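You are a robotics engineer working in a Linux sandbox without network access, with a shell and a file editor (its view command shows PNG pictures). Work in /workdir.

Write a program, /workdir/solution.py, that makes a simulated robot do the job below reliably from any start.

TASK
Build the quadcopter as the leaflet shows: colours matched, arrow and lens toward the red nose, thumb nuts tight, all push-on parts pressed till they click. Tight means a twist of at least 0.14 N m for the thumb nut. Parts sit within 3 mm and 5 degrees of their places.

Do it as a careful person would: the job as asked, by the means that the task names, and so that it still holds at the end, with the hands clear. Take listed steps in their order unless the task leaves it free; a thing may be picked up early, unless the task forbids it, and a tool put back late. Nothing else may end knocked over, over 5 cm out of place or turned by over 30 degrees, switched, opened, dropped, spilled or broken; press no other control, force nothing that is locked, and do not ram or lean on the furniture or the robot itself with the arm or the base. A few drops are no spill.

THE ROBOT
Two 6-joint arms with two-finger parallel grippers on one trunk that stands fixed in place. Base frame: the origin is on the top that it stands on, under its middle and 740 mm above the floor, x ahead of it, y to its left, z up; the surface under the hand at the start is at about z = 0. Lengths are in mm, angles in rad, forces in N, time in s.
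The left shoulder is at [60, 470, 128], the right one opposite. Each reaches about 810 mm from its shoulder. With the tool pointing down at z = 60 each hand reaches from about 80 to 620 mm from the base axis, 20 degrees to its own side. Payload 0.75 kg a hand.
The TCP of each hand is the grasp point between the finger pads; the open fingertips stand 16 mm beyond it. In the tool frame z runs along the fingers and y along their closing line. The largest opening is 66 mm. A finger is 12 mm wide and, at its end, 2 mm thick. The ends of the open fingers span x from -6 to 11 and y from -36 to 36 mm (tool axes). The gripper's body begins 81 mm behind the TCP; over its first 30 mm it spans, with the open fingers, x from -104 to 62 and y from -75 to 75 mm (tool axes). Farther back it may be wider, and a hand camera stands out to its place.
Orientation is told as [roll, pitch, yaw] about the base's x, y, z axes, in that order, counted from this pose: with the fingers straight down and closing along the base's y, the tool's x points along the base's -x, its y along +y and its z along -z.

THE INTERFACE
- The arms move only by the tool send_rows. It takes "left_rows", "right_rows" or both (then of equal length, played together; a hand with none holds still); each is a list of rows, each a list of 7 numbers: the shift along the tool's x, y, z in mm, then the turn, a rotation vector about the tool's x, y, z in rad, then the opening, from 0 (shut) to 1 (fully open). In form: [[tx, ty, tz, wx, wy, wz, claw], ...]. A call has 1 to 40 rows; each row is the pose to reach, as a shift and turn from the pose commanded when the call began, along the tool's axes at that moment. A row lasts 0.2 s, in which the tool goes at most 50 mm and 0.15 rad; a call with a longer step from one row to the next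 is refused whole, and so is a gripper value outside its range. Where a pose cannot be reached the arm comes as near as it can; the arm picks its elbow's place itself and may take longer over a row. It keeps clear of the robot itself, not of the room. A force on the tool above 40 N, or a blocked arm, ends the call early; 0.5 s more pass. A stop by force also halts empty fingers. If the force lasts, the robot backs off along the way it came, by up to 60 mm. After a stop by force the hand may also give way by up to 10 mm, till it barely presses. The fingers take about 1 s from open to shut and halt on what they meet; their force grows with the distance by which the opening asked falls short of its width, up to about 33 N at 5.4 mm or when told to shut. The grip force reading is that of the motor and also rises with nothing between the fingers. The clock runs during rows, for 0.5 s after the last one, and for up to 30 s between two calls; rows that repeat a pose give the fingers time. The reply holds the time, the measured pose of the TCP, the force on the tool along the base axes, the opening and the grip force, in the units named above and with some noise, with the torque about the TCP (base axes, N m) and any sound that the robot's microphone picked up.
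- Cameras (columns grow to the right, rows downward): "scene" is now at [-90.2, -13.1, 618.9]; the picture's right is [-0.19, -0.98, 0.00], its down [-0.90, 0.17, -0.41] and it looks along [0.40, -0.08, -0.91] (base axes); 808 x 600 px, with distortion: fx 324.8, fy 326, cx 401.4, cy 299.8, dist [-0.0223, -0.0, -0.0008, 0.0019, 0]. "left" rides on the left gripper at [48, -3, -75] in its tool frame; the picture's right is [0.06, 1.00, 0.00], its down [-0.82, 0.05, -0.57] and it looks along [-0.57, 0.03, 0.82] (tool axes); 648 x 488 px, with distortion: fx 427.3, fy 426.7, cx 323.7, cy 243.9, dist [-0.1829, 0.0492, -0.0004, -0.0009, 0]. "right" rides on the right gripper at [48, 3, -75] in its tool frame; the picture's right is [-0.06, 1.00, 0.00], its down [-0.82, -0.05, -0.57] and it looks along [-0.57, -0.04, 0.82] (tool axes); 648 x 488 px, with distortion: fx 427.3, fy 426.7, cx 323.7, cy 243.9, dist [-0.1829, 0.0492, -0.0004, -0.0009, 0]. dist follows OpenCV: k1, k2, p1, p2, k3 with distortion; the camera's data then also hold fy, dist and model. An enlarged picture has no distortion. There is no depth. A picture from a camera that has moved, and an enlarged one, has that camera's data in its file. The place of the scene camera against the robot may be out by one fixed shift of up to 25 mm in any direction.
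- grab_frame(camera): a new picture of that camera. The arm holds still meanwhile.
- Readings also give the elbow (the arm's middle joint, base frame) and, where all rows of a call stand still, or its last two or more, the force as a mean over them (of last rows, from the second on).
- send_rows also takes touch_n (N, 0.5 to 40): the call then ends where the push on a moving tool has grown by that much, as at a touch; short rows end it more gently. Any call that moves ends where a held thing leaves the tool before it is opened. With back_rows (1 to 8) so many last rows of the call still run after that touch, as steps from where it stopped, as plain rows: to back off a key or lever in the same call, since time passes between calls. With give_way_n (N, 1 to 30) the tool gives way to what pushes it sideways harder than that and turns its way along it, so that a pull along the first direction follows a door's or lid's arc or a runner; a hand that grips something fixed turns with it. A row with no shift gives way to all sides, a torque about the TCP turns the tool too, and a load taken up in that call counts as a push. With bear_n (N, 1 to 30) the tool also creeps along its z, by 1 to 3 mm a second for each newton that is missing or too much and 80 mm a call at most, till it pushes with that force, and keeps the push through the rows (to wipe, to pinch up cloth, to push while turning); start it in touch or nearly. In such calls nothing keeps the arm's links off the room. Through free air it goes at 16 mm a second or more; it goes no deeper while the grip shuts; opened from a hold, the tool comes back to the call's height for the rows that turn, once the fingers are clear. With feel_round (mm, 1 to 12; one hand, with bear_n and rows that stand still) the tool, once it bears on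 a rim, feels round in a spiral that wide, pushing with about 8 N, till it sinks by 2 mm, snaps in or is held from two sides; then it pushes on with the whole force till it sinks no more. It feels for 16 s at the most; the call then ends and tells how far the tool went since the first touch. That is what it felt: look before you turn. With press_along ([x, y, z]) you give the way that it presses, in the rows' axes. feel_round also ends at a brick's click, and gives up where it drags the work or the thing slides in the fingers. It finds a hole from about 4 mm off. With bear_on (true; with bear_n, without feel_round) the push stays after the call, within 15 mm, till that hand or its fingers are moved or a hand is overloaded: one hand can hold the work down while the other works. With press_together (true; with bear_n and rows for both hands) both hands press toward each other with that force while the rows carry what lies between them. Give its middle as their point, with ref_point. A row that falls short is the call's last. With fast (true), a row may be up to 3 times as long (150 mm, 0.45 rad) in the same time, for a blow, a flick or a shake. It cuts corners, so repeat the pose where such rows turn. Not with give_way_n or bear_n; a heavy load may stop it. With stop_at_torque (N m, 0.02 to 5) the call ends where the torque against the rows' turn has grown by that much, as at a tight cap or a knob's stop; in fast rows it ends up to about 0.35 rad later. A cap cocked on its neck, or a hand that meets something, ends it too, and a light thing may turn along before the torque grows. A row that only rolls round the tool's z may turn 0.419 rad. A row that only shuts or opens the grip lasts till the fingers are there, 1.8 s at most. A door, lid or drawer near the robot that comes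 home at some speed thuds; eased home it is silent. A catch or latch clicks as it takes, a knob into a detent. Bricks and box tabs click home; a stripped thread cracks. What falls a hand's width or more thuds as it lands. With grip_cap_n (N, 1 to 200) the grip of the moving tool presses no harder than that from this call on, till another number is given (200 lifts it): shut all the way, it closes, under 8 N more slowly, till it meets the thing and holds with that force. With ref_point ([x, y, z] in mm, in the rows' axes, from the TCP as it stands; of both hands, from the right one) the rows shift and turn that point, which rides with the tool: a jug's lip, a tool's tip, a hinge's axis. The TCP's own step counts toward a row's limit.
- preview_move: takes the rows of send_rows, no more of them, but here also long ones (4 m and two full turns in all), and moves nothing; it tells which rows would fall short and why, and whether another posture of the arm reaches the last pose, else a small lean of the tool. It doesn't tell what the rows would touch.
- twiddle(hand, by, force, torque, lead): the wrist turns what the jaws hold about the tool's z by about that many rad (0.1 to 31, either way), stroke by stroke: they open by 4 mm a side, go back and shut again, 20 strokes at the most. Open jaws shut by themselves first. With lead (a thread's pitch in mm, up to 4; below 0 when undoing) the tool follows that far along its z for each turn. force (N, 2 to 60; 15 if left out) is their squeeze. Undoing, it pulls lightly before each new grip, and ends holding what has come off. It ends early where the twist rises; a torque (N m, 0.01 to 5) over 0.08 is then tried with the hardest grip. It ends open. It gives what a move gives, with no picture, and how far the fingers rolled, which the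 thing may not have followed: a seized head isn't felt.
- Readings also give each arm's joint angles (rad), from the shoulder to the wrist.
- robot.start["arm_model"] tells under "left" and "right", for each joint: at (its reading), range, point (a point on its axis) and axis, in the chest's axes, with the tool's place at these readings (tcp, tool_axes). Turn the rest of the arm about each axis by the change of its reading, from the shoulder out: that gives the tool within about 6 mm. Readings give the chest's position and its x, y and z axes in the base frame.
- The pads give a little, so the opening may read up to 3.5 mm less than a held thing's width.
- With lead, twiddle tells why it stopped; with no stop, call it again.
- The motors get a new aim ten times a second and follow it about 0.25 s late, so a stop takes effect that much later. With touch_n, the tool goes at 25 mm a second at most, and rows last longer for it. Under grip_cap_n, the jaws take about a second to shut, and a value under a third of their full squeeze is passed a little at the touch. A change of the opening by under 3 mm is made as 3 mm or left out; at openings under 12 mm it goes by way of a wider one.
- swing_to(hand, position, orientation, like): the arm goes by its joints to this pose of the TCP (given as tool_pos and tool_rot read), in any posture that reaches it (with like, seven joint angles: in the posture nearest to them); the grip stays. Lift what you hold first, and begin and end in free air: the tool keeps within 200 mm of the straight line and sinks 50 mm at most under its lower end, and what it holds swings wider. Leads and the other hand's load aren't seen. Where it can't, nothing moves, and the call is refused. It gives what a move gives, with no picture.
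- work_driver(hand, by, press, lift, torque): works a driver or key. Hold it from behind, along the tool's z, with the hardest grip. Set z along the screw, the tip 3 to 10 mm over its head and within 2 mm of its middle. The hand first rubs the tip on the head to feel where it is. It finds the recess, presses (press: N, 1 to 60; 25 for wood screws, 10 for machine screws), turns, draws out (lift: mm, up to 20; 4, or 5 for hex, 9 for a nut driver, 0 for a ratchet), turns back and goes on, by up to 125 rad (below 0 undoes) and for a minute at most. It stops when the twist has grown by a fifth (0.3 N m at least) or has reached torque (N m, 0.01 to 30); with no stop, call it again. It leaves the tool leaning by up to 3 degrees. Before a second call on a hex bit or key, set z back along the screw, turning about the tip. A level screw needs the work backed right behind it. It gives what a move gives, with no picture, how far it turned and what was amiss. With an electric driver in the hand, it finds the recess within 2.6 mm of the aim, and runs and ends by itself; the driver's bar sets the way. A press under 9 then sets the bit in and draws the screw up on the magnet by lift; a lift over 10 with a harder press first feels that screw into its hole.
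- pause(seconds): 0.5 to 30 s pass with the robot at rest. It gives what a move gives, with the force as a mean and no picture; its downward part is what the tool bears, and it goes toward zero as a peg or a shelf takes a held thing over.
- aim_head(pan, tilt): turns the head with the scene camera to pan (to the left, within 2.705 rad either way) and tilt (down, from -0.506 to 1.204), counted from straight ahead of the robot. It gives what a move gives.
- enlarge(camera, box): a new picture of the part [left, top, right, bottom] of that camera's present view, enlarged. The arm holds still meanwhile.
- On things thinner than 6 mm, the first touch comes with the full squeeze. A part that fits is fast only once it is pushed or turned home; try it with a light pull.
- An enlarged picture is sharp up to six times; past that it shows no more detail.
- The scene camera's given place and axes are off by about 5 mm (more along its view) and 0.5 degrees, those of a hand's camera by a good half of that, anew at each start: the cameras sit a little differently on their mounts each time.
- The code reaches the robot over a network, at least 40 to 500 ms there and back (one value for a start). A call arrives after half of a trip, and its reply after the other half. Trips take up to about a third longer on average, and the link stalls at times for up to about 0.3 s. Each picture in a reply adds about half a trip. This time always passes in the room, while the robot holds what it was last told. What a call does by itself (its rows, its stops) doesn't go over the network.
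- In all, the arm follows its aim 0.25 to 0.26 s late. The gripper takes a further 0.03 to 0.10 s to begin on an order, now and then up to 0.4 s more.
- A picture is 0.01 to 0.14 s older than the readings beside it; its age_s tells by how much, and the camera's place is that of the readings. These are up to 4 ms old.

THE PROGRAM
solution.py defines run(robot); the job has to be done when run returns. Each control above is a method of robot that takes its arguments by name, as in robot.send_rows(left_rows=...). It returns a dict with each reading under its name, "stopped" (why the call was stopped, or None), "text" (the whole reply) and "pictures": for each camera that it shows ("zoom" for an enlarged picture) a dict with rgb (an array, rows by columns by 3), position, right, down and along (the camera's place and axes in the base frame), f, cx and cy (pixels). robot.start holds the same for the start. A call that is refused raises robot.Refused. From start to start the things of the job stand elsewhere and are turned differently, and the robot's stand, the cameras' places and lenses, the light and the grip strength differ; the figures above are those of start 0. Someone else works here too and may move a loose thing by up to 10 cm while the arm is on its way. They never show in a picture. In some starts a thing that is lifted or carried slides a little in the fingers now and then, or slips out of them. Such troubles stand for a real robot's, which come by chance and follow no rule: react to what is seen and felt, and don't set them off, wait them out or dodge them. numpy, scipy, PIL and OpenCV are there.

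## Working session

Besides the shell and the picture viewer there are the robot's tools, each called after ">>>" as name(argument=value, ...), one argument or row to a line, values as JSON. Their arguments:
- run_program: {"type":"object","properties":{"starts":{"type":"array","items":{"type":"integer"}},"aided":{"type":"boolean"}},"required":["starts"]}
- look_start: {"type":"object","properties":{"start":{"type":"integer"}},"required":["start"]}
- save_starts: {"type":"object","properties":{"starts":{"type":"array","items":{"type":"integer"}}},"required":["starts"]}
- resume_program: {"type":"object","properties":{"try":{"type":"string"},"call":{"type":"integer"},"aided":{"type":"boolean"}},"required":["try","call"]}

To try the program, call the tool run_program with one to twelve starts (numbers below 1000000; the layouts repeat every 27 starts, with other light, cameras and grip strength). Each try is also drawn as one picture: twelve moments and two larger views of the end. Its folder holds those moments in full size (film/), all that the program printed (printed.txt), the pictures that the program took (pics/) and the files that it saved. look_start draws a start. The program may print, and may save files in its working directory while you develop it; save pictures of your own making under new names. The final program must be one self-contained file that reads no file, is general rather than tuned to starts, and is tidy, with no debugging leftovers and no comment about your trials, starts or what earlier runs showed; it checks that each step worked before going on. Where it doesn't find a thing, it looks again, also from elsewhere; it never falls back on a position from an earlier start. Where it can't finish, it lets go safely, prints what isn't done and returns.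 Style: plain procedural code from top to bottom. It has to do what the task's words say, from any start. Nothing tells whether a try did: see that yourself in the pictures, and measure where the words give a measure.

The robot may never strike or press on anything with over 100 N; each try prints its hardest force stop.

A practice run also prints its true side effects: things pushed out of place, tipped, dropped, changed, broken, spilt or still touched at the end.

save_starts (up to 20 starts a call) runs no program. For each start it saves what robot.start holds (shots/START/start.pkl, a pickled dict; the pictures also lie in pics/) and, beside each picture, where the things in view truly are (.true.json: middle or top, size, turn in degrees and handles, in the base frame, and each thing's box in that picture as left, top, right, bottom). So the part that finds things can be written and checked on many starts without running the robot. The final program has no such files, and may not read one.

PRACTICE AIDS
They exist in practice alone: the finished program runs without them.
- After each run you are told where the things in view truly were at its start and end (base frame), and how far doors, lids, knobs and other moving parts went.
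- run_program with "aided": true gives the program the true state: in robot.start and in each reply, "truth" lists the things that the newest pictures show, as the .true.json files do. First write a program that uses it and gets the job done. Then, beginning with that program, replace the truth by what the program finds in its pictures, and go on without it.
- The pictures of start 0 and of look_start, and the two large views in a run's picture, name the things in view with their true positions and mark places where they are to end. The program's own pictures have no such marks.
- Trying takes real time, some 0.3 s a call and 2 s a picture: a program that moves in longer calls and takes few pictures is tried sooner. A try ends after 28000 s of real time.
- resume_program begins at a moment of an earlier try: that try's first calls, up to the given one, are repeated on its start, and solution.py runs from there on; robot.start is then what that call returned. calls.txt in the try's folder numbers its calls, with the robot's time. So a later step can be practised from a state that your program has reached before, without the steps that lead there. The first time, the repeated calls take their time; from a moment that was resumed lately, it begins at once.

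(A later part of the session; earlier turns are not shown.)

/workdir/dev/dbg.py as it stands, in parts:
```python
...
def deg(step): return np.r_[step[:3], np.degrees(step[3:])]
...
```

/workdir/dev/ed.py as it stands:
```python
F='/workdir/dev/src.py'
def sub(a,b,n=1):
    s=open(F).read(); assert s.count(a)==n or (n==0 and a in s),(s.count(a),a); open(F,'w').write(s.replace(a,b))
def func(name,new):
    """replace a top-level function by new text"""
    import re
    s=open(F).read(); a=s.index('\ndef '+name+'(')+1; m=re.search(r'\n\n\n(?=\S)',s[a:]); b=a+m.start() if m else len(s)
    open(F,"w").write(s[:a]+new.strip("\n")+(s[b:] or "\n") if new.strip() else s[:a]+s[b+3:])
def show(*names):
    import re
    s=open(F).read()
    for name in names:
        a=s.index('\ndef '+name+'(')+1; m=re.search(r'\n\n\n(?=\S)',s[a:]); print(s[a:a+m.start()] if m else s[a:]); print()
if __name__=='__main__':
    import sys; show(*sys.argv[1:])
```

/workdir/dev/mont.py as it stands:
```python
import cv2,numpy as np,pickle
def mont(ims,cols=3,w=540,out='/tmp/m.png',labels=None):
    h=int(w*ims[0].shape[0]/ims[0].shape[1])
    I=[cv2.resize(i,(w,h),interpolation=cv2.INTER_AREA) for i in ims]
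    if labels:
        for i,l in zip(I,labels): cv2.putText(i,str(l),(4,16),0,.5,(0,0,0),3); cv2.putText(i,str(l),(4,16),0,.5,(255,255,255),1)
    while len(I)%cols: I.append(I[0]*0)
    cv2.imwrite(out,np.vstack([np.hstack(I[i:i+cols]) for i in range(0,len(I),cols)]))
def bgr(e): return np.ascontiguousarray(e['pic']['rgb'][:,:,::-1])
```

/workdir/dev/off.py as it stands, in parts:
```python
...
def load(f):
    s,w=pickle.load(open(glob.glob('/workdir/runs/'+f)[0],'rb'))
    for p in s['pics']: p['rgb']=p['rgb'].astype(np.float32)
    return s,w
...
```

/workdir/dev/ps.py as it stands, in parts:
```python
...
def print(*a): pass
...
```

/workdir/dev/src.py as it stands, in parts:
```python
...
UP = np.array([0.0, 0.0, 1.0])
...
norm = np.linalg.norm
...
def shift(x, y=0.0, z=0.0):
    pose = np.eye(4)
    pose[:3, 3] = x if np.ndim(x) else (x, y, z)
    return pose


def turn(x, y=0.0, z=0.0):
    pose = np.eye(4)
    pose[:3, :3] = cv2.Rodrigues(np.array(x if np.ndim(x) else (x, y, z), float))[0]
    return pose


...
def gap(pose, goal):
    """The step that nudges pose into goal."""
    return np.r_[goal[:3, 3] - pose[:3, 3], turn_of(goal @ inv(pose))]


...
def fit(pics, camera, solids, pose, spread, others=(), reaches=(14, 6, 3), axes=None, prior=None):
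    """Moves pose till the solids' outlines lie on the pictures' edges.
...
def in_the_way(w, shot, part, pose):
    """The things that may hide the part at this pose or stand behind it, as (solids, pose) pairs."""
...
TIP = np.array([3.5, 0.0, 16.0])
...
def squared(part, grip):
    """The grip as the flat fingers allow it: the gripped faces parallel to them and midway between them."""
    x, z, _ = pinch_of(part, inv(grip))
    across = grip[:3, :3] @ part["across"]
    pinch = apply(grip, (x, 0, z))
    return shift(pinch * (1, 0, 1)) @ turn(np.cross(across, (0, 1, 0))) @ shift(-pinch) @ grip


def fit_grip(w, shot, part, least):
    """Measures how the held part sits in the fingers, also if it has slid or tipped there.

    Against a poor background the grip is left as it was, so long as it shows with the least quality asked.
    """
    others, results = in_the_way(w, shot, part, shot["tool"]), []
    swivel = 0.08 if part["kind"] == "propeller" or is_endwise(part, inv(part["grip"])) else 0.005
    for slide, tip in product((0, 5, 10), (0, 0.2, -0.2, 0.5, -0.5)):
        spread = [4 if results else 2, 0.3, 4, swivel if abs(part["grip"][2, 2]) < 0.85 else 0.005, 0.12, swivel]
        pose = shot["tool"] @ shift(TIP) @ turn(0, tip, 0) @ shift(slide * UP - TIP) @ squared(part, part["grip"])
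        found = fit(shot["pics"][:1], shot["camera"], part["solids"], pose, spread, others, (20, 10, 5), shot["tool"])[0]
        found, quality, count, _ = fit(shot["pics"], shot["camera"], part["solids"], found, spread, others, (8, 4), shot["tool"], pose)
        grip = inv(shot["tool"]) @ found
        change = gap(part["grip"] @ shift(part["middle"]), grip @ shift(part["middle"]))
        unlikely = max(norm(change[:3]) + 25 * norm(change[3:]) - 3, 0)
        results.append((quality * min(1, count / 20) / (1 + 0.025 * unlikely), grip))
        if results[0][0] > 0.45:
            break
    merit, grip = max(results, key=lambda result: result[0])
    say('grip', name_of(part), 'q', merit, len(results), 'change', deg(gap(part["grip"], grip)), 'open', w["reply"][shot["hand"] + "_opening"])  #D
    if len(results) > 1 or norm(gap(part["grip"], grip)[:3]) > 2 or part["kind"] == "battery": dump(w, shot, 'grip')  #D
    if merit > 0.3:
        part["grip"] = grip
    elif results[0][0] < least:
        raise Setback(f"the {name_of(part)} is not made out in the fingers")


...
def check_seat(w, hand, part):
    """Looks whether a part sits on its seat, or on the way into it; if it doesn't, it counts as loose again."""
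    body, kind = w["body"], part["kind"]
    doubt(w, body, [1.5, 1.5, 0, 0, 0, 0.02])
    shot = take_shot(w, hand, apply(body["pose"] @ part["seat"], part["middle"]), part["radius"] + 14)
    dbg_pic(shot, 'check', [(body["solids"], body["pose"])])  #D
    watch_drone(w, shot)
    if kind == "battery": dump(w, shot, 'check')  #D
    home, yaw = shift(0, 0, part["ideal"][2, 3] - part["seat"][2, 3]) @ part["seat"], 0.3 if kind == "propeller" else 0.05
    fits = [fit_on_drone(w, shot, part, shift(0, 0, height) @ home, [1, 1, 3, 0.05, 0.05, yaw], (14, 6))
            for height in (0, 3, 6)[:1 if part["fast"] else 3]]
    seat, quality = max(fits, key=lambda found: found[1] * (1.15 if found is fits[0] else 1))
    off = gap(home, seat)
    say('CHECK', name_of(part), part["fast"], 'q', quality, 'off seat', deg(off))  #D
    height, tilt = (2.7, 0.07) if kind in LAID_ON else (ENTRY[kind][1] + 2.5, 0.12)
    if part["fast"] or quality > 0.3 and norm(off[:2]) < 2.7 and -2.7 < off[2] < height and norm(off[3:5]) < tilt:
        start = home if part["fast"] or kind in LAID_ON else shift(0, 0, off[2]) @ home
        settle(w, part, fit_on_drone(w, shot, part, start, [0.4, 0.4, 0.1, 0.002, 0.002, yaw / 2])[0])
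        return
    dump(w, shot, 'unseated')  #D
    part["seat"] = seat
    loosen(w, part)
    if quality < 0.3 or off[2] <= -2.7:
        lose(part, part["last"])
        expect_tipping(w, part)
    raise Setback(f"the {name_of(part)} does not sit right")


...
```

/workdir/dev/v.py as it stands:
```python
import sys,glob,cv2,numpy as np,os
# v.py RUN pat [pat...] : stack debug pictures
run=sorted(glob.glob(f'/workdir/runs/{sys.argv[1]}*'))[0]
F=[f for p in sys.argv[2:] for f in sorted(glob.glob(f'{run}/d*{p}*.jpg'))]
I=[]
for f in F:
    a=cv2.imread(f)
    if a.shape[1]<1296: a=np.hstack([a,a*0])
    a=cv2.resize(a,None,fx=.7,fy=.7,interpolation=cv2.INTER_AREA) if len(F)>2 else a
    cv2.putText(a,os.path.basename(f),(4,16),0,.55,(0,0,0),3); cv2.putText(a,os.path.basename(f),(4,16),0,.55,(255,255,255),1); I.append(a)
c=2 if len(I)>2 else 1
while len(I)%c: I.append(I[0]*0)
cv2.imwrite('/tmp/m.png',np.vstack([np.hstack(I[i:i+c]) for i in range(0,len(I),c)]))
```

View /tmp/m.png

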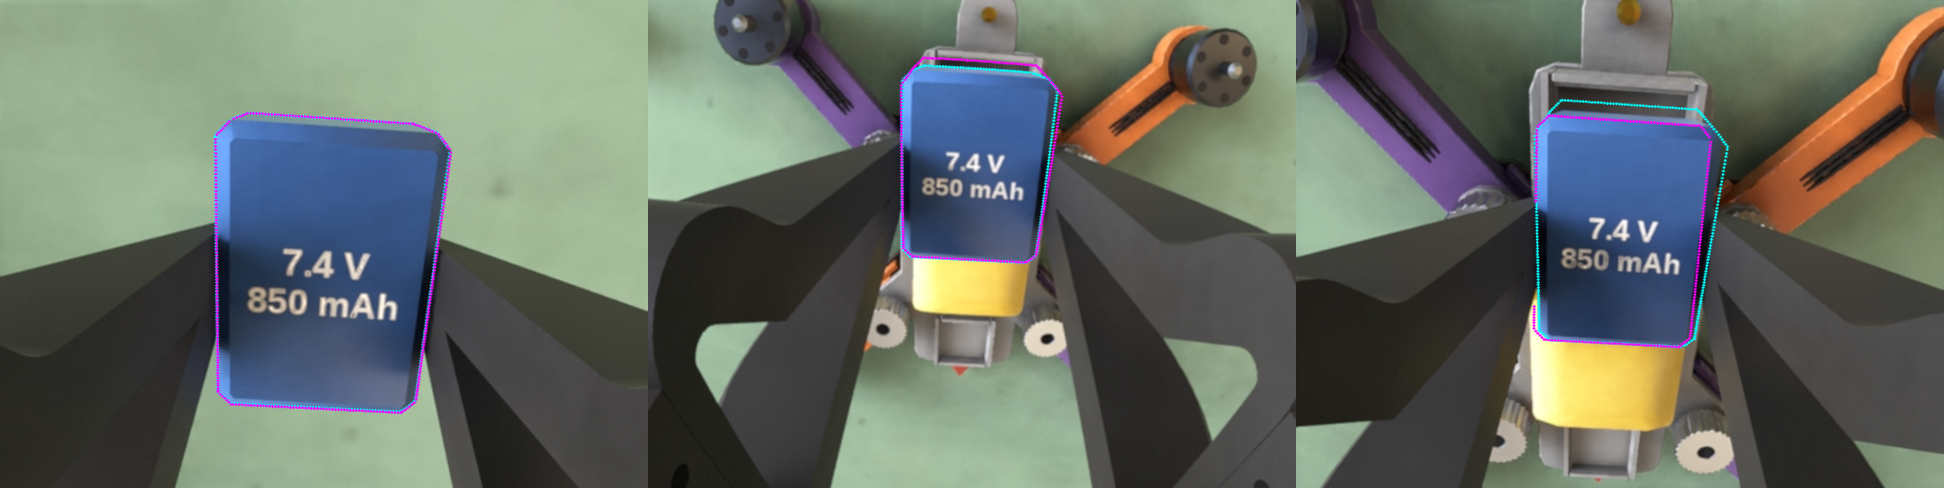

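```bash
cd /workdir/dev && cat > t_g.py <<'E'
from off import *
dump = lambda *a: None
_say = say
say = lambda *a: None
rows = []
for f in sorted(glob.glob('/workdir/runs/0[56]*_start*/s*_grip.pkl')):
    if f.split('/')[-2][:3] not in ('052', '054', '056', '064'): continue
    shot, w = load(f[len('/workdir/runs/'):])
    part = w['held'][shot['hand']]
    if part is None: continue
    w['reply'] = {shot['hand'] + '_opening': 0}
    before = part['grip']
    others = in_the_way(w, shot, part, shot['tool'])
    def q_at(grip):
        p, q, n, _ = fit(shot['pics'], shot['camera'], part['solids'], shot['tool'] @ grip, [0.3, 0.2, 0.5, 0.004, 0.01, 0.004], others, (4, 3), shot['tool'])
        return q * min(1, n / 20)
    try: fit_grip(w, shot, part, 0)
    except Exception as e: print(f, e); continue
    ch = deg(gap(before @ shift(part['middle']), part['grip'] @ shift(part['middle'])))
    if norm(ch[:3]) > 1.5 or norm(ch[3:]) > 3:
        rows.append((f, part['kind'], len(shot['pics']), q_at(before), q_at(part['grip']), ch, before, part['grip']))
pickle.dump(rows, open('/tmp/grips.pkl', 'wb'))
for k, r in enumerate(rows): print(k, r[0][14:-9], r[1], r[2], round(r[3], 2), round(r[4], 2), r[5].round(1))
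E
timeout 550 python t_g.py
```

```text
grip battery q 0.69 1 change [ 0.3   0.    0.19 -0.01 -0.01  0.05] open 0
grip battery q 0.7 1 change [ 0.2  -0.01 -0.02  0.    0.07  0.02] open 0
grip battery q 0.45 15 change [ 1.56  0.34 -1.21  0.14  2.71  0.03] open 0
grip battery q 0.7 1 change [0.56 0.   0.15 0.05 0.07 0.1 ] open 0
grip battery q 0.68 1 change [ 0.08 -0.    0.06 -0.1   0.05  0.11] open 0
grip battery q 0.67 1 change [-0.05  0.03 -0.11  0.03 -0.07 -0.08] open 0
grip antenna q 0.52 1 change [ 0.22 -0.31 -0.07  0.47  0.07  0.01] open 0
grip battery q 0.83 1 change [ 0.49  0.03 -0.1   0.01 -0.02  0.09] open 0
grip battery q 0.8 1 change [ 0.07 -0.04  0.07 -0.03 -0.03  0.02] open 0
grip battery q 0.47 1 change [ 2.42  0.39 -1.64  0.09  4.18  0.27] open 0
grip battery q 0.85 1 change [ 0.22 -0.06 -0.39  0.33 -0.07 -0.11] open 0
grip battery q 0.64 1 change [ 0.09 -0.    0.06 -0.11  0.04  0.04] open 0
grip battery q 0.65 1 change [-0.09 -0.03  0.04 -0.01 -0.29 -0.03] open 0
grip orange propeller q 0.37 15 change [-2.27  0.64  4.78  0.28 -3.34 -0.49] open 0
grip orange propeller q 0.43 15 change [-0.24  0.22  1.27 -0.08 -1.77  0.66] open 0
grip battery q 0.78 1 change [-0.08  0.04 -0.07 -0.08 -0.18  0.08] open 0
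grip battery q 0.67 1 change [ 0.15 -0.04 -0.02  0.03  0.4   0.06] open 0
grip battery q 0.64 1 change [-0.11  0.    0.03 -0.02 -0.45 -0.03] open 0
grip nut q 0.53 1 change [ 0.34  0.02  2.15  0.    1.38 -0.  ] open 0
grip nut q 0.59 15 change [ 2.26 -0.01  1.19 -0.08  1.38  0.  ] open 0
grip battery q 0.79 1 change [ 0.23  0.08 -0.07 -0.12  0.62  0.16] open 0
grip battery q 0.74 1 change [ 0.13 -0.1  -0.11  0.13 -0.24 -0.03] open 0
grip battery q 0.71 1 change [-0.02  0.02 -0.1   0.02 -0.11 -0.04] open 0
grip antenna q 0.42 15 change [-1.32 -0.41  0.9   0.49 -1.34  0.01] open 0
grip battery q 0.71 1 change [ 0.44  0.03  0.11  0.12 -0.   -0.13] open 0
grip battery q 0.72 1 change [ 0.19 -0.03  0.01 -0.03  0.15  0.05] open 0
grip battery q 0.7 1 change [ 0.01  0.02 -0.11  0.03  0.06  0.01] open 0
grip controller q 0.97 1 change [ 0.01 -0.04  2.78 -0.05 -0.   -0.03] open 0
grip battery q 0.77 1 change [-0.21  0.03  0.21 -0.04 -0.21  0.12] open 0
grip battery q 0.76 1 change [ 0.01 -0.03  0.11 -0.01 -0.01 -0.03] open 0
grip camera q 0.77 1 change [-1.68 -0.04  2.47 -0.07 -3.47  0.07] open 0
grip battery q 0.73 1 change [-0.18  0.06  0.14 -0.15  0.01  0.1 ] open 0
grip battery q 0.78 1 change [ 0.13 -0.03  0.03 -0.    0.1   0.04] open 0
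grip battery q 0.45 1 change [ 2.96  0.46 -2.1   0.2   5.5   0.31] open 0
grip battery q 0.69 15 change [-2.89 -0.43  2.01 -0.21 -5.22 -0.34] open 0
grip antenna q 0.88 1 change [-3.85  0.17  4.52 -0.1  -9.37  0.1 ] open 0
grip battery q 0.77 1 change [-0.18  0.07 -0.45  0.07  0.15 -0.13] open 0
grip battery q 0.76 1 change [-0.13 -0.08  0.15  0.07 -0.29  0.03] open 0
grip battery q 0.66 1 change [ 0.05  0.07  0.27  0.   -0.06 -0.05] open 0
grip battery q 0.5 1 change [ 0.04 -0.04 -0.1  -0.08 -0.41 -0.02] open 0
grip battery q 0.51 1 change [ 0.05  0.04  0.11 -0.01  0.71  0.01] open 0
grip purple propeller q 0.55 1 change [ 1.54  0.07 -2.22 -0.01 -0.25 -2.37] open 0
grip battery q 0.74 1 change [-0.03  0.01  0.1   0.07  0.25  0.09] open 0
grip battery q 0.57 1 change [-3.7  -0.87  4.22 -0.31 -1.1  -0.19] open 0
grip battery q 0.64 1 change [-0.06  0.04  0.13 -0.02  0.82 -0.02] open 0
grip battery q 0.71 1 change [ 0.27  0.01  0.01  0.11 -0.08  0.15] open 0
grip battery q 0.73 1 change [ 0.02 -0.    0.07 -0.08  0.46  0.02] open 0
grip battery q 0.74 1 change [-0.01  0.04 -0.09 -0.03 -0.17 -0.04] open 0
grip orange propeller q 0.59 1 change [-1.18 -0.57  2.02 -0.12 -2.18  0.17] open 0
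grip battery q 0.73 1 change [ 0.03  0.04 -0.21 -0.07 -0.2   0.09] open 0
grip battery q 0.67 1 change [-3.52 -1.    4.14 -0.28 -0.04 -0.08] open 0
grip battery q 0.63 1 change [-0.    0.03  0.02 -0.03  0.75  0.03] open 0
grip battery q 0.72 1 change [-0.03 -0.    0.02  0.02 -0.1  -0.03] open 0
grip battery q 0.66 1 change [-0.02 -0.    0.06  0.01  0.14 -0.03] open 0
grip camera q 0.46 1 change [ 0.12 -0.1   0.17  0.04  0.33  0.19] open 0
grip antenna q 0.46 15 change [ 0.27 -0.   -0.94  0.04 -0.24 -0.07] open 0
grip body q 0.76 1 change [-0.2  -0.    2.08  0.13 -1.66  0.12] open 0
grip battery q 0.56 1 change [ 0.13 -0.42  1.21 -0.25  1.27  0.17] open 0
grip battery q 0.6 1 change [-0.09 -0.01 -0.11  0.01 -1.17 -0.07] open 0
grip battery q 0.72 1 change [ 0.44 -0.01  0.04  0.01 -0.02  0.05] open 0
grip battery q 0.64 1 change [ 0.06 -0.03  0.09 -0.01 -0.01 -0.03] open 0
grip battery q 0.71 1 change [-0.26  0.02  1.58  0.02  0.17 -0.  ] open 0
grip camera q 0.64 1 change [-2.29 -0.14  6.87  0.3  -3.17 -0.2 ] open 0
grip nut q 0.46 15 change [-0.69  0.12  0.93  0.03 -2.28  0.02] open 0
grip nut q 0.46 15 change [ 0.14  0.04  0.12 -0.09  1.34 -0.  ] open 0
grip battery q 0.69 1 change [-0.01  0.07  0.22 -0.12 -0.35  0.09] open 0
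grip battery q 0.77 1 change [ 0.34 -0.04 -0.41  0.07  0.7   0.  ] open 0
grip battery q 0.72 1 change [-0.04  0.02 -0.03  0.01 -0.09 -0.  ] open 0
grip antenna q 0.46 15 change [ 0.1  -0.03 -0.43  0.01 -0.03  0.  ] open 0
grip nut q 0.69 1 change [-0.48 -0.12  2.48 -0.   -0.41 -0.  ] open 0
grip controller q 0.88 1 change [ 0.05 -0.06  4.51  0.04  0.21  0.  ] open 0
grip canopy q 0.85 1 change [ 0.04 -0.    3.71  0.02  0.13 -0.02] open 0
grip battery q 0.66 1 change [ 0.69  0.66 -1.81 -0.13 -0.56  0.54] open 0
grip battery q 0.63 1 change [-0.38 -0.13  0.23  0.07 -0.81 -0.16] open 0
grip battery q 0.83 1 change [ 0.34 -0.03  0.26  0.12  0.21  0.11] open 0
grip battery q 0.63 1 change [-0.05 -0.04 -0.34 -0.08 -1.27  0.06] open 0
grip battery q 0.58 1 change [ 2.58 -0.03 -1.19 -0.12  7.8  -0.41] open 0
grip purple arm q 0.75 15 change [-0.56 -0.15 -0.75  0.09 -4.14  0.46] open 0
grip battery q 0.78 1 change [ 0.36 -0.03 -0.25  0.21 -0.08  0.18] open 0
grip battery q 0.81 1 change [ 0.07 -0.03  0.11 -0.04 -0.03 -0.06] open 0
grip battery q 0.76 1 change [ 0.06  0.02 -0.21  0.04  0.06 -0.01] open 0
grip body q 0.74 1 change [-0.32  0.07  3.5  -0.01 -2.37 -0.13] open 0
grip battery q 0.73 1 change [ 0.21  0.05 -0.32  0.12 -0.4   0.04] open 0
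grip battery q 0.63 1 change [ 0.15  0.02  0.25 -0.12  0.52  0.01] open 0
grip battery q 0.58 1 change [-0.07 -0.02 -0.03  0.08 -0.06 -0.03] open 0
grip purple arm q 0.52 1 change [-1.88 -0.76  1.59 -1.82  3.36  1.77] open 0
grip battery q 0.8 1 change [ 0.68  0.03  0.44 -0.02  0.09  0.28] open 0
grip battery q 0.54 1 change [ 0.06 -0.03 -0.07 -0.05 -0.   -0.09] open 0
grip battery q 0.57 1 change [-0.03  0.05 -0.07  0.01  0.1  -0.07] open 0
grip purple arm q 0.72 1 change [ 1.74  0.02 -1.36  0.11  6.73  0.04] open 0
grip battery q 0.74 1 change [-0.65  0.02 -0.24 -0.02  0.06 -0.09] open 0
grip battery q 0.77 1 change [ 0.12 -0.05  0.04 -0.    0.15  0.1 ] open 0
grip battery q 0.78 1 change [-0.07  0.05 -0.09 -0.03 -0.12 -0.08] open 0
grip battery q 0.69 1 change [ 0.38  0.02  0.04 -0.04  0.31 -0.01] open 0
grip battery q 0.76 1 change [ 0.36 -0.03  3.67  0.08  0.7   0.14] open 0
grip battery q 0.79 1 change [ 0.03  0.01 -0.02  0.03  0.37  0.01] open 0
grip battery q 0.72 1 change [ 0.52 -0.01  0.13  0.07  0.18 -0.02] open 0
grip battery q 0.57 1 change [ 0.01 -0.11  0.04  0.08 -0.25  0.05] open 0
grip battery q 0.53 15 change [ 0.02  0.04  0.22 -0.2   0.33 -0.01] open 0
grip antenna q 0.42 15 change [-0.04 -0.09  0.42  0.05  0.54 -0.14] open 0
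grip battery q 0.78 1 change [ 0.06  0.04  0.01 -0.06  0.12  0.29] open 0
grip battery q 0.61 1 change [ 0.11 -0.05 -0.01  0.03 -0.02 -0.05] open 0
grip battery q 0.5 1 change [ 2.15  0.35 -1.8   0.09  3.64  0.27] open 0
grip antenna q 0.27 15 change [ 0.21 -0.17 -0.12  0.1   0.04 -0.44] open 0
grip battery q 0.73 1 change [ 0.3  -0.01  0.28  0.07  0.08  0.15] open 0
grip battery q 0.79 1 change [ 0.03 -0.    0.03 -0.04  0.19  0.04] open 0
grip battery q 0.72 1 change [-0.05  0.01 -0.03  0.01 -0.08 -0.01] open 0
grip purple arm q 0.61 1 change [-0.06 -0.01 -2.45  0.14 -9.37  0.01] open 0
grip nut q 0.6 1 change [ 0.17 -0.11  2.68  0.02  1.84  0.  ] open 0
grip battery q 0.85 1 change [ 0.19 -0.01 -0.08  0.05  0.02  0.17] open 0
grip battery q 0.75 1 change [-0.01 -0.01 -0.06 -0.06 -0.14  0.  ] open 0
grip battery q 0.72 1 change [-0.03  0.03 -0.01 -0.03  0.17 -0.08] open 0
grip battery q 0.7 1 change [ 0.22  0.02  0.02 -0.04 -0.01  0.21] open 0
grip battery q 0.71 1 change [-0.03 -0.01  0.28 -0.01 -0.21 -0.11] open 0
grip battery q 0.64 1 change [-0.15  0.02  0.38 -0.12 -0.09  0.14] open 0
grip battery q 0.69 1 change [ 0.24 -0.   -0.19  0.14  0.91  0.05] open 0
grip battery q 0.71 1 change [-0.03  0.   -0.1  -0.01 -0.33 -0.07] open 0
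grip purple arm q 0.47 1 change [ -1.08  -0.01   2.13   0.04 -10.25  -0.02] open 0
grip deck q 0.61 15 change [-0.86 -0.04  2.26  0.24 -6.98 -0.04] open 0
grip nut q 0.59 1 change [ 0.03 -0.08  3.44  0.05  1.24 -0.01] open 0
grip battery q 0.7 1 change [ 0.45  0.03 -0.29 -0.04 -0.16  0.1 ] open 0
grip battery q 0.83 1 change [ 0.18 -0.02 -0.06 -0.01  0.05 -0.05] open 0
grip battery q 0.76 1 change [-0.02  0.04  0.02 -0.01  0.14 -0.08] open 0
grip antenna q 0.79 1 change [-1.24  0.33  1.94 -0.19 -2.25  0.26] open 0
grip battery q 0.62 1 change [-0.27 -0.05  0.36  0.11  0.   -0.07] open 0
grip battery q 0.57 1 change [ 0.16  0.06  0.   -0.02 -0.11  0.17] open 0
grip battery q 0.6 1 change [-0.03 -0.   -0.1  -0.04  0.08 -0.01] open 0
grip body q 0.74 1 change [-0.35  0.02  2.63  0.04 -1.65 -0.08] open 0
grip camera q 0.79 1 change [-0.89 -0.04  2.17  0.02  1.07  0.  ] open 0
grip nut q 0.62 1 change [ 0.62  0.08  1.97  0.06  2.06 -0.02] open 0
grip battery q 0.79 1 change [ 0.66 -0.03  0.02  0.13 -0.02  0.07] open 0
grip battery q 0.76 1 change [-1.12 -0.04  4.33 -0.03 -1.15 -0.27] open 0
grip battery q 0.77 1 change [-0.07  0.01 -0.06  0.04 -0.16  0.  ] open 0
grip battery q 0.81 1 change [ 0.14  0.03 -0.33  0.01 -0.23  0.09] open 0
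grip battery q 0.69 1 change [ 0.08 -0.12  0.2   0.07  0.19  0.05] open 0
grip battery q 0.68 1 change [-0.01  0.07 -0.17 -0.08 -0.12 -0.03] open 0
grip orange arm q 0.63 1 change [ 0.24 -0.2  -3.38 -0.07  8.31 -0.46] open 0
grip camera q 0.39 15 change [ 0.75 -0.15 -1.38 -0.2   0.96  0.41] open 0
grip camera q 0.44 15 change [-0.5   0.59  0.58  0.03 -0.88  0.09] open 0
grip battery q 0.72 1 change [ 0.2   0.02  0.11 -0.02 -0.17 -0.06] open 0
grip battery q 0.67 1 change [ 0.11 -0.07  0.08  0.06  0.23  0.08] open 0
grip battery q 0.47 1 change [-1.66 -1.    0.88 -0.46 -9.22 -0.13] open 0
grip battery q 0.53 1 change [ 0.41 -0.14 -0.16 -0.04  2.83  0.05] open 0
grip battery q 0.74 1 change [ 0.54  0.03 -0.39 -0.08  0.06  0.11] open 0
grip battery q 0.71 1 change [ 0.12 -0.04  0.03  0.02  0.06  0.04] open 0
grip battery q 0.68 1 change [-0.01  0.03 -0.08 -0.01  0.04 -0.05] open 0
grip battery q 0.85 1 change [ 0.12  0.05 -0.08 -0.09  0.3   0.1 ] open 0
grip battery q 0.56 1 change [ 0.05 -0.1  -0.03  0.11 -0.13  0.02] open 0
grip battery q 0.59 1 change [-0.07  0.05 -0.03 -0.07  0.19 -0.08] open 0
grip body q 0.74 1 change [ 0.62 -0.01  3.96 -0.07  4.13 -0.07] open 0
grip orange arm q 0.77 1 change [-0.43 -0.09 -3.54 -0.02 -8.21  0.25] open 0
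grip battery q 0.72 1 change [ 0.23  0.02 -0.22 -0.02 -0.01  0.14] open 0
grip battery q 0.76 1 change [ 0.13 -0.01  0.02 -0.02  0.07 -0.02] open 0
grip battery q 0.7 1 change [-0.    0.03 -0.08  0.03  0.02 -0.03] open 0
grip antenna q 0.87 1 change [ 0.5   1.62 -1.04 -1.08  1.66 -1.43] open 0
grip battery q 0.76 1 change [ 0.29 -0.02  0.14  0.06  0.05  0.19] open 0
grip battery q 0.65 1 change [-0.08 -0.03  0.33 -0.14 -0.44 -0.05] open 0
grip battery q 0.69 1 change [ 0.42 -0.01 -0.    0.09 -0.16 -0.12] open 0
grip battery q 0.8 1 change [ 0.04  0.   -0.01 -0.03  0.12  0.07] open 0
grip battery q 0.69 1 change [ 0.88  0.04 -0.47  0.04  2.21  0.16] open 0
grip controller q 0.86 1 change [-0.16  0.02  4.36 -0.08 -0.4   0.08] open 0
grip deck q 0.42 15 change [-1.91  0.03 -0.8   0.09 -0.09 -0.14] open 0
grip deck q 0.58 15 change [-1.13  0.02  2.68  0.04 -8.77  0.06] open 0
grip battery q 0.76 1 change [ 0.32  0.01  0.14 -0.04  0.09  0.1 ] open 0
grip battery q 0.62 1 change [ 0.   -0.03 -0.01 -0.05 -0.07  0.01] open 0
grip battery q 0.62 1 change [-0.01  0.03 -0.11  0.01  0.12 -0.03] open 0
grip battery q 0.78 1 change [-0.05  0.07 -0.05  0.    0.07  0.01] open 0
grip battery q 0.79 1 change [ 0.15 -0.01  0.05 -0.02  0.32 -0.03] open 0
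grip battery q 0.75 1 change [-0.15  0.01 -0.11 -0.   -0.34  0.01] open 0
grip body q 0.68 1 change [-0.69 -0.01  5.18  0.06 -2.76  0.02] open 0
grip nut q 0.5 1 change [-0.24  0.01  3.04  0.02 -0.27 -0.01] open 0
grip battery q 0.71 1 change [ 0.18 -0.05  0.98  0.1   0.05 -0.16] open 0
grip battery q 0.75 1 change [ 0.22 -0.02 -0.38  0.02  0.18  0.03] open 0
grip battery q 0.72 1 change [-0.02  0.01 -0.11  0.07 -0.05 -0.01] open 0
grip orange propeller q 0.54 1 change [-0.25 -0.03  2.29 -0.02 -0.98 -0.22] open 0
grip battery q 0.3 15 change [-3.09 -0.18  3.57  0.23 -0.77  0.35] open 0
grip battery q 0.34 15 change [-1.52 -0.52  1.06  0.09 -0.13  0.41] open 0
grip battery q 0.83 1 change [ 0.32  0.01  0.28 -0.02  0.32  0.18] open 0
grip battery q 0.83 1 change [ 0.09 -0.04  0.06  0.02 -0.25  0.01] open 0
grip battery q 0.79 1 change [-0.02  0.02 -0.06 -0.02  0.01 -0.03] open 0
grip battery q 0.72 1 change [ 0.26  0.02 -0.06  0.01  0.06 -0.03] open 0
grip battery q 0.6 1 change [ 1.51 -0.09 -0.81 -0.02  3.97 -0.16] open 0
grip battery q 0.63 15 change [-1.55  0.07  0.74  0.03 -3.83  0.2 ] open 0
grip antenna q 0.39 15 change [ 0.14  0.09 -0.    0.12  0.49 -0.01] open 0
grip orange propeller q 0.44 15 change [ 0.17  0.   -0.19  0.08 -0.24  0.06] open 0
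grip nut q 0.65 1 change [-0.16 -0.11  3.22 -0.02 -0.83  0.01] open 0
grip battery q 0.75 1 change [-0.24  0.04 -0.56  0.12 -0.11  0.05] open 0
grip battery q 0.64 1 change [ 0.12 -0.01  0.15 -0.03  0.39 -0.  ] open 0
grip battery q 0.62 1 change [-0.01  0.02 -0.07 -0.02  0.07 -0.  ] open 0
grip nut q 0.6 1 change [ 0.07 -0.04  2.74 -0.04  0.78 -0.02] open 0
grip battery q 0.82 1 change [ 0.23  0.   -0.15  0.13  0.08  0.15] open 0
grip battery q 0.58 1 change [-0.04 -0.06  0.17 -0.13 -0.3  -0.05] open 0
grip battery q 0.61 1 change [-0.02  0.    0.1  -0.04  0.26  0.02] open 0
grip purple propeller q 0.66 1 change [-0.06 -0.01  2.6  -0.01  0.2   0.12] open 0
grip battery q 0.73 1 change [ 0.43 -0.01  0.23 -0.04  0.5  -0.07] open 0
grip battery q 0.77 1 change [ 0.15 -0.06 -0.19  0.09 -0.09 -0.  ] open 0
grip battery q 0.72 1 change [-0.03  0.04 -0.02 -0.02  0.01 -0.02] open 0
grip battery q 0.8 1 change [ 0.27  0.03  0.27  0.21  0.07 -0.1 ] open 0
grip battery q 0.7 1 change [-0.09 -0.08 -0.14  0.05 -0.22  0.08] open 0
grip battery q 0.68 1 change [ 0.05  0.07 -0.21 -0.02  0.2   0.07] open 0
grip battery q 0.51 1 change [ 2.48  0.17 -1.15  0.07  6.56  0.2 ] open 0
grip battery q 0.49 15 change [ -6.98  -0.87   3.13  -0.28 -16.19  -0.11] open 0
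grip battery q 0.46 1 change [ 2.5   0.28 -5.45  0.47 -2.71 -0.89] open 0
grip battery q 0.51 1 change [ 1.67 -0.01  0.46 -0.14  5.01  0.18] open 0
grip battery q 0.57 1 change [ 0.39  0.12 -0.48  0.09  0.87  0.09] open 0
grip antenna q 0.58 1 change [ 0.59  0.31 -8.06 -0.4  -4.89 -0.11] open 0
grip antenna q 0.72 1 change [-0.41  0.02  7.97  0.07  4.85  0.04] open 0
grip purple propeller q 0.6 1 change [ 1.5   0.2  -2.47 -0.02 -0.14 -1.54] open 0
grip battery q 0.81 1 change [ 0.12  0.    0.09  0.06  0.24 -0.03] open 0
grip battery q 0.57 1 change [ 0.08 -0.01  0.02 -0.05  0.07 -0.06] open 0
grip battery q 0.61 1 change [-0.04  0.01 -0.07  0.01 -0.02  0.01] open 0
grip battery q 0.84 1 change [ 0.18  0.01 -0.19  0.06  0.09  0.03] open 0
grip battery q 0.67 1 change [-0.02 -0.02  0.02 -0.04 -0.19  0.01] open 0
grip battery q 0.65 1 change [ 0.59  0.02 -0.28  0.03  1.78  0.07] open 0
grip orange propeller q 0.58 1 change [-1.04 -0.82  2.04 -0.2  -0.13  0.52] open 0
0 052_start61/s1118 battery 2 0.64 0.48 [ 1.   0.4 -1.3  0.1  2.7  0. ]
1 052_start63/s1045 battery 2 0.73 0.53 [ 1.5  0.4 -1.8  0.1  4.2  0.3]
2 052_start64/s1477 propeller 2 0.28 0.4 [-1.8  0.7  4.6  0.3 -3.3 -0.5]
3 052_start66/s0543 nut 1 0.54 0.57 [ 0.2  0.   2.1  0.   1.4 -0. ]
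4 052_start66/s0563 nut 2 0.18 0.58 [ 2.1 -0.   1.2 -0.1  1.4  0. ]
5 052_start69/s0053 controller 1 0.97 0.98 [ 0.  -0.   2.8 -0.1 -0.  -0. ]
6 052_start69/s0218 camera 1 0.7 0.83 [-1.2 -0.   3.  -0.1 -3.5  0.1]
7 052_start69/s1159 battery 2 0.7 0.49 [ 1.7  0.5 -2.3  0.2  5.5  0.3]
8 052_start69/s1180 battery 2 0.38 0.73 [-1.7 -0.5  2.2 -0.2 -5.2 -0.3]
9 052_start69/s1259 antenna 2 0.38 0.96 [-1.4  0.1  1.7 -0.1 -9.4  0.1]
10 052_start70/s1350 propeller 2 0.46 0.58 [ 1.6  0.  -2.2 -0.  -0.2 -2.4]
11 052_start71/s1222 battery 1 0.5 0.62 [-3.5 -0.9  4.3 -0.3 -1.1 -0.2]
12 052_start72/s1346 propeller 2 0.49 0.6 [-0.8 -0.6  2.  -0.1 -2.2  0.2]
13 054_start73/s1215 battery 1 0.55 0.72 [-3.5 -1.1  4.1 -0.3 -0.  -0.1]
14 054_start74/s0078 body 1 0.48 0.77 [ 0.2  0.1  2.6  0.1 -1.7  0.1]
15 054_start74/s1161 battery 2 0.71 0.72 [-0.3  0.   1.6  0.   0.2 -0. ]
16 054_start74/s1203 camera 1 0.23 0.74 [-1.8 -0.1  7.2  0.3 -3.2 -0.2]
17 054_start76/s0821 nut 1 0.61 0.69 [-0.4 -0.1  2.5 -0.  -0.4 -0. ]
18 054_start76/s0943 controller 1 0.09 0.92 [ 0.  -0.1  4.5  0.   0.2  0. ]
19 054_start76/s1041 canopy 2 0.43 0.87 [ 0.  -0.   3.7  0.   0.1 -0. ]
20 054_start76/s1076 battery 2 0.48 0.67 [ 0.8  0.7 -1.8 -0.1 -0.6  0.5]
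21 054_start76/s1111 battery 2 0.65 0.63 [ 0.8 -0.1 -1.4 -0.1  7.8 -0.4]
22 054_start77/s0243 arm 1 0.32 0.77 [ 1.2  0.1  1.2  0.1 -4.1  0.5]
23 054_start78/s0075 body 2 0.29 0.78 [ 0.3  0.   4.2 -0.  -2.4 -0.1]
24 054_start79/s0279 arm 2 0.06 0.55 [-2.7 -0.2 -0.2 -1.8  3.4  1.8]
25 054_start80/s0109 arm 1 0.31 0.76 [-1.   0.   1.9  0.1  6.7  0. ]
26 054_start81/s1052 battery 1 0.47 0.78 [ 0.2 -0.   3.7  0.1  0.7  0.1]
27 054_start83/s1178 battery 2 0.61 0.53 [ 1.3  0.4 -1.9  0.1  3.6  0.3]
28 056_start86/s0134 arm 1 0.31 0.68 [ 0.8  0.   3.4  0.1 -9.4  0. ]
29 056_start86/s0499 nut 1 0.55 0.63 [-0.  -0.1  2.7  0.   1.8  0. ]
30 056_start88/s0321 arm 2 0.28 0.55 [  1.    0.   -4.    0.  -10.2  -0. ]
31 056_start88/s0496 deck 1 0.12 0.69 [-0.1 -0.   4.4  0.2 -7.  -0. ]
32 056_start88/s0621 nut 1 0.27 0.59 [-0.1 -0.1  3.4  0.   1.2 -0. ]
33 056_start90/s0078 body 1 0.37 0.76 [ 0.1  0.   3.1  0.  -1.7 -0.1]
34 056_start90/s0112 camera 1 0.83 0.81 [-1.1 -0.   2.1  0.   1.1  0. ]
35 056_start90/s0731 nut 1 0.61 0.63 [ 0.4  0.1  2.   0.1  2.1 -0. ]
36 056_start90/s1133 battery 1 0.27 0.8 [-0.9 -0.1  4.4 -0.  -1.2 -0.3]
37 056_start92/s0307 arm 2 0.23 0.66 [-0.6  0.1  1.8 -0.1  8.3 -0.5]
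38 056_start92/s1028 camera 2 0.33 0.4 [ 0.6 -0.1 -1.5 -0.2  1.   0.4]
39 056_start92/s1192 battery 2 0.65 0.52 [ 0.4 -1.1  0.7 -0.5 -9.2 -0.1]
40 056_start95/s0135 body 1 0.28 0.81 [-0.4 -0.   5.2 -0.1  4.1 -0.1]
41 056_start95/s0233 arm 2 0.44 0.79 [ 1.3  0.1  1.3 -0.  -8.2  0.3]
42 056_start95/s1167 antenna 2 0.36 0.95 [ 0.1  0.9 -1.6 -1.1  1.7 -1.4]
43 064_start100/s0103 controller 1 0.1 0.9 [-0.1  0.   4.4 -0.1 -0.4  0.1]
44 064_start100/s0383 deck 2 0.26 0.44 [-1.9 -0.  -0.8  0.1 -0.1 -0.1]
45 064_start100/s0385 deck 1 0.11 0.7 [-0.3  0.   5.4  0.  -8.8  0.1]
46 064_start102/s0101 body 1 0.08 0.77 [-0.   0.   6.   0.1 -2.8  0. ]
47 064_start102/s0633 nut 1 0.44 0.5 [-0.2  0.   3.   0.  -0.3 -0. ]
48 064_start102/s1451 propeller 1 0.51 0.54 [-0.1 -0.   2.3 -0.  -1.  -0.2]
49 064_start103/s1123 battery 1 0.32 0.34 [-1.5 -0.5  1.   0.1 -0.1  0.4]
50 064_start104/s1023 battery 1 0.66 0.61 [ 0.6 -0.1 -0.9 -0.   4.  -0.2]
51 064_start104/s1027 battery 2 0.46 0.63 [-0.7  0.1  0.9  0.  -3.8  0.2]
52 064_start105/s0612 nut 1 0.47 0.62 [-0.1 -0.1  3.2 -0.  -0.8  0. ]
53 064_start106/s0904 nut 1 0.6 0.66 [-0.  -0.   2.7 -0.   0.8 -0. ]
54 064_start106/s1332 propeller 1 0.62 0.67 [-0.1 -0.   2.6 -0.   0.2  0.1]
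55 064_start97/s1248 battery 1 0.56 0.53 [ 1.   0.2 -1.3  0.1  6.6  0.2]
56 064_start97/s1252 battery 2 0.36 0.62 [ -3.4  -0.9   3.8  -0.3 -16.2  -0.1]
57 064_start97/s1304 battery 2 0.12 0.57 [ 3.1  0.3 -5.2  0.5 -2.7 -0.9]
58 064_start97/s1307 battery 1 0.52 0.54 [ 0.6 -0.   0.1 -0.1  5.   0.2]
59 064_start97/s1605 antenna 2 0.85 0.69 [ 2.5  0.1 -7.6 -0.4 -4.9 -0.1]
60 064_start97/s1607 antenna 1 0.59 0.9 [-2.3  0.   7.6  0.1  4.9  0. ]
61 064_start97/s1763 propeller 2 0.48 0.6 [ 1.5  0.1 -2.5 -0.  -0.1 -1.5]
62 064_start99/s1297 propeller 2 0.5 0.59 [-1.  -0.9  2.  -0.2 -0.1  0.5]
```

```bash
cd /workdir/dev && cat > e.py <<'E'
from ed import *
sub('''    for slide, tip in product((0, 5, 10), (0, 0.2, -0.2, 0.5, -0.5)):
        spread = [4 if results else 2, 0.3, 4, swivel if abs(part["grip"][2, 2]) < 0.85 else 0.005, 0.12, swivel]
        pose = shot["tool"] @ shift(TIP) @ turn(0, tip, 0) @ shift(slide * UP - TIP) @ squared(part, part["grip"])
        found = fit(shot["pics"][:1], shot["camera"], part["solids"], pose, spread, others, (20, 10, 5), shot["tool"])[0]
        found, quality, count, _ = fit(shot["pics"], shot["camera"], part["solids"], found, spread, others, (8, 4), shot["tool"], pose)
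''','''    for slide, tip, reaches in [(0, 0, (4, 4, 3)), *product((0, 5, 10), (0, 0.2, -0.2, 0.5, -0.5), [(20, 10, 5, 8, 4)])]:
        spread = [4 if slide or tip else 2, 0.3, 4, swivel if abs(part["grip"][2, 2]) < 0.85 else 0.005, 0.12, swivel]
        pose = shot["tool"] @ shift(TIP) @ turn(0, tip, 0) @ shift(slide * UP - TIP) @ squared(part, part["grip"])
        found = fit(shot["pics"][:1], shot["camera"], part["solids"], pose, spread, others, reaches[:-2], shot["tool"])[0]
        found, quality, count, _ = fit(shot["pics"], shot["camera"], part["solids"], found, spread, others, reaches[-2:],
                                       shot["tool"], pose)
''')
sub('''        if results[0][0] > 0.45:
            break
    merit, grip''','''        unmoved = max(merit for merit, _ in results[:2])
        if len(results) == 2 and unmoved > 0.45:
            break
    merit, grip''')
sub("    elif results[0][0] < least:","    elif unmoved < least:")
sub("if len(results) > 1 or norm(gap(part[\"grip\"], grip)[:3]) > 2 or part[\"kind\"] == \"battery\": dump","if len(results) > 2 or norm(gap(part[\"grip\"], grip)[:3]) > 2: dump")
sub('''    seat, quality = max(fits, key=lambda found: found[1] * (1.15 if found is fits[0] else 1))
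''','''    seat, quality = max(fits, key=lambda found: found[1] * (0.7 if gap(home, found[0])[2] <= -2.7 else
                                                            1.15 if found is fits[0] else 1))
''')
E
python e.py; cat > t_g2.py <<'E'
import off
from off import *
off.dump = off.say = lambda *a: None
for k, (f, kind, n, q0, q1, ch, before, after) in enumerate(pickle.load(open('/tmp/grips.pkl', 'rb'))):
    shot, w = load(f[len('/workdir/runs/'):]); part = w['held'][shot['hand']]; w['reply'] = {shot['hand'] + '_opening': 0}
    fit_grip(w, shot, part, 0)
    new = deg(gap(before @ shift(part['middle']), part['grip'] @ shift(part['middle'])))
    if norm(new - ch) > 1: print(k, kind, round(q0, 2), round(q1, 2), ch.round(1), new.round(1))
E
python t_g2.py
```

```text
0 battery 0.64 0.48 [ 1.   0.4 -1.3  0.1  2.7  0. ] [-0.  -0.  -0.1  0.   0.1  0. ]
1 battery 0.73 0.53 [ 1.5  0.4 -1.8  0.1  4.2  0.3] [-0.   0.  -0.1  0.   0.  -0. ]
7 battery 0.7 0.49 [ 1.7  0.5 -2.3  0.2  5.5  0.3] [-0.   0.  -0.1  0.   0.  -0. ]
21 battery 0.65 0.63 [ 0.8 -0.1 -1.4 -0.1  7.8 -0.4] [-0.3  0.   0.2  0.   1.3 -0.1]
27 battery 0.61 0.53 [ 1.3  0.4 -1.9  0.1  3.6  0.3] [-0.1  0.  -0.1 -0.   0.1 -0. ]
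35 nut 0.61 0.63 [ 0.4  0.1  2.   0.1  2.1 -0. ] [ 0.1  0.   2.5  0.1  1.  -0. ]
39 battery 0.65 0.52 [ 0.4 -1.1  0.7 -0.5 -9.2 -0.1] [-0.   0.  -0.  -0.  -0.2 -0. ]
50 battery 0.66 0.61 [ 0.6 -0.1 -0.9 -0.   4.  -0.2] [-0.  -0.  -0.   0.1 -0.4  0. ]
55 battery 0.56 0.53 [ 1.   0.2 -1.3  0.1  6.6  0.2] [ 0.   0.   0.1  0.   0.  -0.2]
59 antenna 0.85 0.69 [ 2.5  0.1 -7.6 -0.4 -4.9 -0.1] [ 0.4  0.2 -0.6 -0.3 -0.1 -0. ]
```

```bash
cd /workdir/dev && for s in 97 98 102 103 104 105 108; do grep -H SETBACK /workdir/runs/064_start$s/dbg.txt | grep -v "battery None the battery" | cut -c15-130; done; grep -B22 "SETBACK.*does not sit" /workdir/runs/064_start98/dbg.txt | cut -c1-150;  grep -B14 "SETBACK.*does not sit" /workdir/runs/064_start103/dbg.txt | cut -c1-150; grep -B6 "SETBACK.*missed" /workdir/runs/064_start103/dbg.txt | cut -c1-150; grep -B12 "SETBACK.*cannot reach" /workdir/runs/064_start97/dbg.txt | cut -c1-150
```

```text
064_start97/dbg.txt:[694] SETBACK nut 2 the nut is not where it was
064_start97/dbg.txt:[974] SETBACK nut 3 the nut cannot reach its seat as it is held
064_start98/dbg.txt:[325] SETBACK arm 2 the purple arm does not sit right
064_start102/dbg.txt:[225] SETBACK arm 2 the purple arm slipped out of the fingers
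064_start102/dbg.txt:[360] SETBACK arm 3 the orange arm slipped out of the fingers
064_start102/dbg.txt:[384] SETBACK arm 3 the orange arm slipped out of the fingers
064_start103/dbg.txt:[338] SETBACK arm 3 the orange arm does not sit right
064_start103/dbg.txt:[846] SETBACK nut 3 the nut is not where it was
064_start103/dbg.txt:[1100] SETBACK battery None the fingers missed the battery
064_start104/dbg.txt:[403] SETBACK nut 0 the nut is not where it was
064_start105/dbg.txt:[748] SETBACK nut 3 the nut is not where it was
064_start108/dbg.txt:[1091] SETBACK camera None the camera is not where it was
[295] seat moved [ 0.11 -0.23 -0.18 -0.02 -0.17  0.21]
[299] grip purple arm q 0.7 1 change [-0.38 -0.05  0.28 -0.05 -1.1   0.28] open 16.8
[299]   observe body 0.63 [-0.31  0.32 -0.19  0.24 -0.18  0.19]
[299] seat moved [-0.34  0.18 -0.02  0.04 -0.03  0.1 ]
[305] at mouth [-0.28  0.26  0.19  0.49  0.21  0.11]
[306]    lower 21.79 [-0.16  0.18 21.36]
[307]    lower 20.09 [ 0.15 -0.28 20.43]
[308]    lower 18.39 [ 0.38 -0.7  19.52]
[309]    lower 16.69 [-0.04 -0.   16.91]
[310]    lower 13.19 [ 0.04  0.56 12.59]
[311]    lower 9.69 [ 0.09  0.19 10.97]
[312]    lower 6.19 [-0.3   1.58  5.16]
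[313]    lower 2.69 [-0.23  0.53  1.28]
[314]    lower 0.99 [-0.03  0.13  0.38]
[315]    lower -0.71 [-0.03  0.13  0.28]
[316]    lower -2.41 [-0.1  -0.12 -0.04]
[317]    lower -4.11 [-0.12 -0.65 -0.06]
[318]    nudge [-0.11 -0.72 -0.09]
[318] ATTEMPT purple arm (0, 0) height -0.09
[319]    pressed 3 -0.01 [1.5, -2.8, 10.9] [201.89 -62.99]
[325]   observe body 0.54 [0.02 0.28 0.27 0.49 0.79 0.22]
[325] CHECK purple arm False q 0.76 off seat [ 0.39  0.16  1.35  2.57 -3.68  0.38]
[325] SETBACK arm 2 the purple arm does not sit right
[322]    lower 16.2 [ 0.09  0.31 16.19]
[323]    lower 12.7 [ 0.11  0.13 12.68]
[324]    lower 9.2 [-0.36  0.78  7.97]
[325]    lower 5.7 [-0.66  1.    5.74]
[326]    lower 4.0 [-0.55  1.02  4.22]
[327]    lower 2.3 [-0.55  0.84  2.31]
[328]    lower 0.6 [-0.36  0.77  0.89]
[329]    lower -1.1 [-0.14  0.14  0.  ]
[330]    lower -2.8 [-0.26 -0.14 -0.09]
[331]    nudge [-0.24 -0.46 -0.08]
[331] ATTEMPT orange arm (0, 0) height -0.08
[332]    pressed 3 -0.1 [3.1, -9.3, 10.5] [171.13 -62.3 ]
[338]   observe body 0.64 [-0.56  0.04 -0.48  0.63 -0.08  0.13]
[338] CHECK orange arm False q 0.78 off seat [ 0.86  0.06  1.85  4.02  0.44 -0.35]
[338] SETBACK arm 3 the orange arm does not sit right
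[1085] CHECKPOINT canopyNone cpu 98 real 1277
[1085] ===== carry battery 10.3 right [ 195.55 -389.04   12.88] [ 290. -360.] pinch x 0.0 False
[1088]   match battery [(0.76, 111)]
[1088]   observe battery 0.9 [ 0.13  1.13  1.06 -0.01  0.13 -0.27]
[1092]   observe battery 0.93 [ 0.19 -0.13  0.37  0.17 -0.06 -0.01]
[1099] closed 32.6 32.5 [-0.24  0.05  0.54  0.28 -0.31 -0.14]
[1100] SETBACK battery None the fingers missed the battery
[964]    lower 1.95 [-0.04  1.68  6.03]
[965]    nudge [0.25 2.01 6.24]
[966]    CIRCLE [-5.32  3.82  5.86]
[967]    lower 4.16 [-5.18  3.84  5.75]
[968]    lower 2.46 [-5.1   3.64  5.73]
[969]    nudge [-5.34  3.49  5.76]
[970] grip nut q 0.55 1 change [-0.01 -0.02  0.13  0.    0.01  0.02] open 18.4
[970] ATTEMPT nut (0, 0) height inf
[972] CAUGHT? rise -0.65 lift 8.56 [0.4623012089644953, 0.3293800768218401] [-0.12 -2.41 -0.18  1.25 -0.04 -0.4 ]
[974] grip nut q 0.54 1 change [ 1.43  0.08 -0.45  0.07  9.63 -0.03] open 18.4
[974]   observe body 0.48 [-0.31 -2.66 -0.52  1.2  -0.03 -0.39]
[974] seat moved [-0.37 -3.28 -0.59  0.55  0.02 -0.33]
[974] SETBACK nut 3 the nut cannot reach its seat as it is held
```

```bash
cd /workdir/dev && cat > t_c.py <<'E'
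import glob, re, numpy as np
np.set_printoptions(precision=2, suppress=True, linewidth=200)
for kind in ('arm', 'deck'):
    rows = []
    for f in sorted(glob.glob('/workdir/runs/0[56]*/dbg.txt')):
        if f.split('/')[-2][:3] not in ('052', '054', '056', '060', '064'): continue
        for l in open(f):
            m = re.match(r'\[(\d+)\] CHECK .*' + kind + r' (\w+) q ([\d.]+) off seat \[(.*)\]', l)
            if m: rows.append((f.split('/')[-2], m[1], float(m[3]), np.array(m[4].split(), float)))
    A = np.array([r[3] for r in rows]); tilt = np.hypot(A[:, 3], A[:, 4])
    print(kind, len(rows), 'tilt', np.percentile(tilt, [50, 90, 97]), 'z', np.percentile(A[:, 2], [3, 50, 97]))
    for r, t in zip(rows, tilt):
        if t > 3.2 or abs(r[3][2]) > 2.2 or np.hypot(*r[3][:2]) > 2: print('  ', *r)
E
python t_c.py; python v.py 064_start103 1092 0338;
```

```text
arm 240 tilt [0.63 2.04 3.69] z [-1.45  0.04  1.14]
   052_start64 240 0.58 [-0.42  0.16  0.49  3.83 -0.27  0.16]
   052_start66 298 0.81 [-0.84 -0.7   2.81 -4.93  7.75 -2.12]
   052_start67 426 0.73 [0.05 0.04 2.36 4.49 1.2  0.53]
   052_start70 243 0.71 [ 0.04 -0.28  1.65  1.67 -3.38 -0.02]
   054_start80 307 0.7 [-0.45 -0.3   2.33 -2.85  6.76 -4.36]
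   056_start91 253 0.83 [ 0.49  0.24  0.52  0.24 -3.67  0.24]
   056_start93 206 0.9 [-0.11  0.11  1.17 -2.17 -2.97  0.12]
   056_start95 257 0.88 [ 0.06  0.31  0.97 -1.85 -3.19  0.47]
   064_start103 338 0.78 [ 0.86  0.06  1.85  4.02  0.44 -0.35]
   064_start106 305 0.85 [ 0.37 -0.66  1.02  0.27  3.23 -0.07]
   064_start98 325 0.76 [ 0.39  0.16  1.35  2.57 -3.68  0.38]
deck 57 tilt [0.48 1.03 1.79] z [-0.49 -0.13  0.26]
   056_start88 534 0.27 [ 0.17  0.93 -0.8  -3.62  0.37 -0.14]
```

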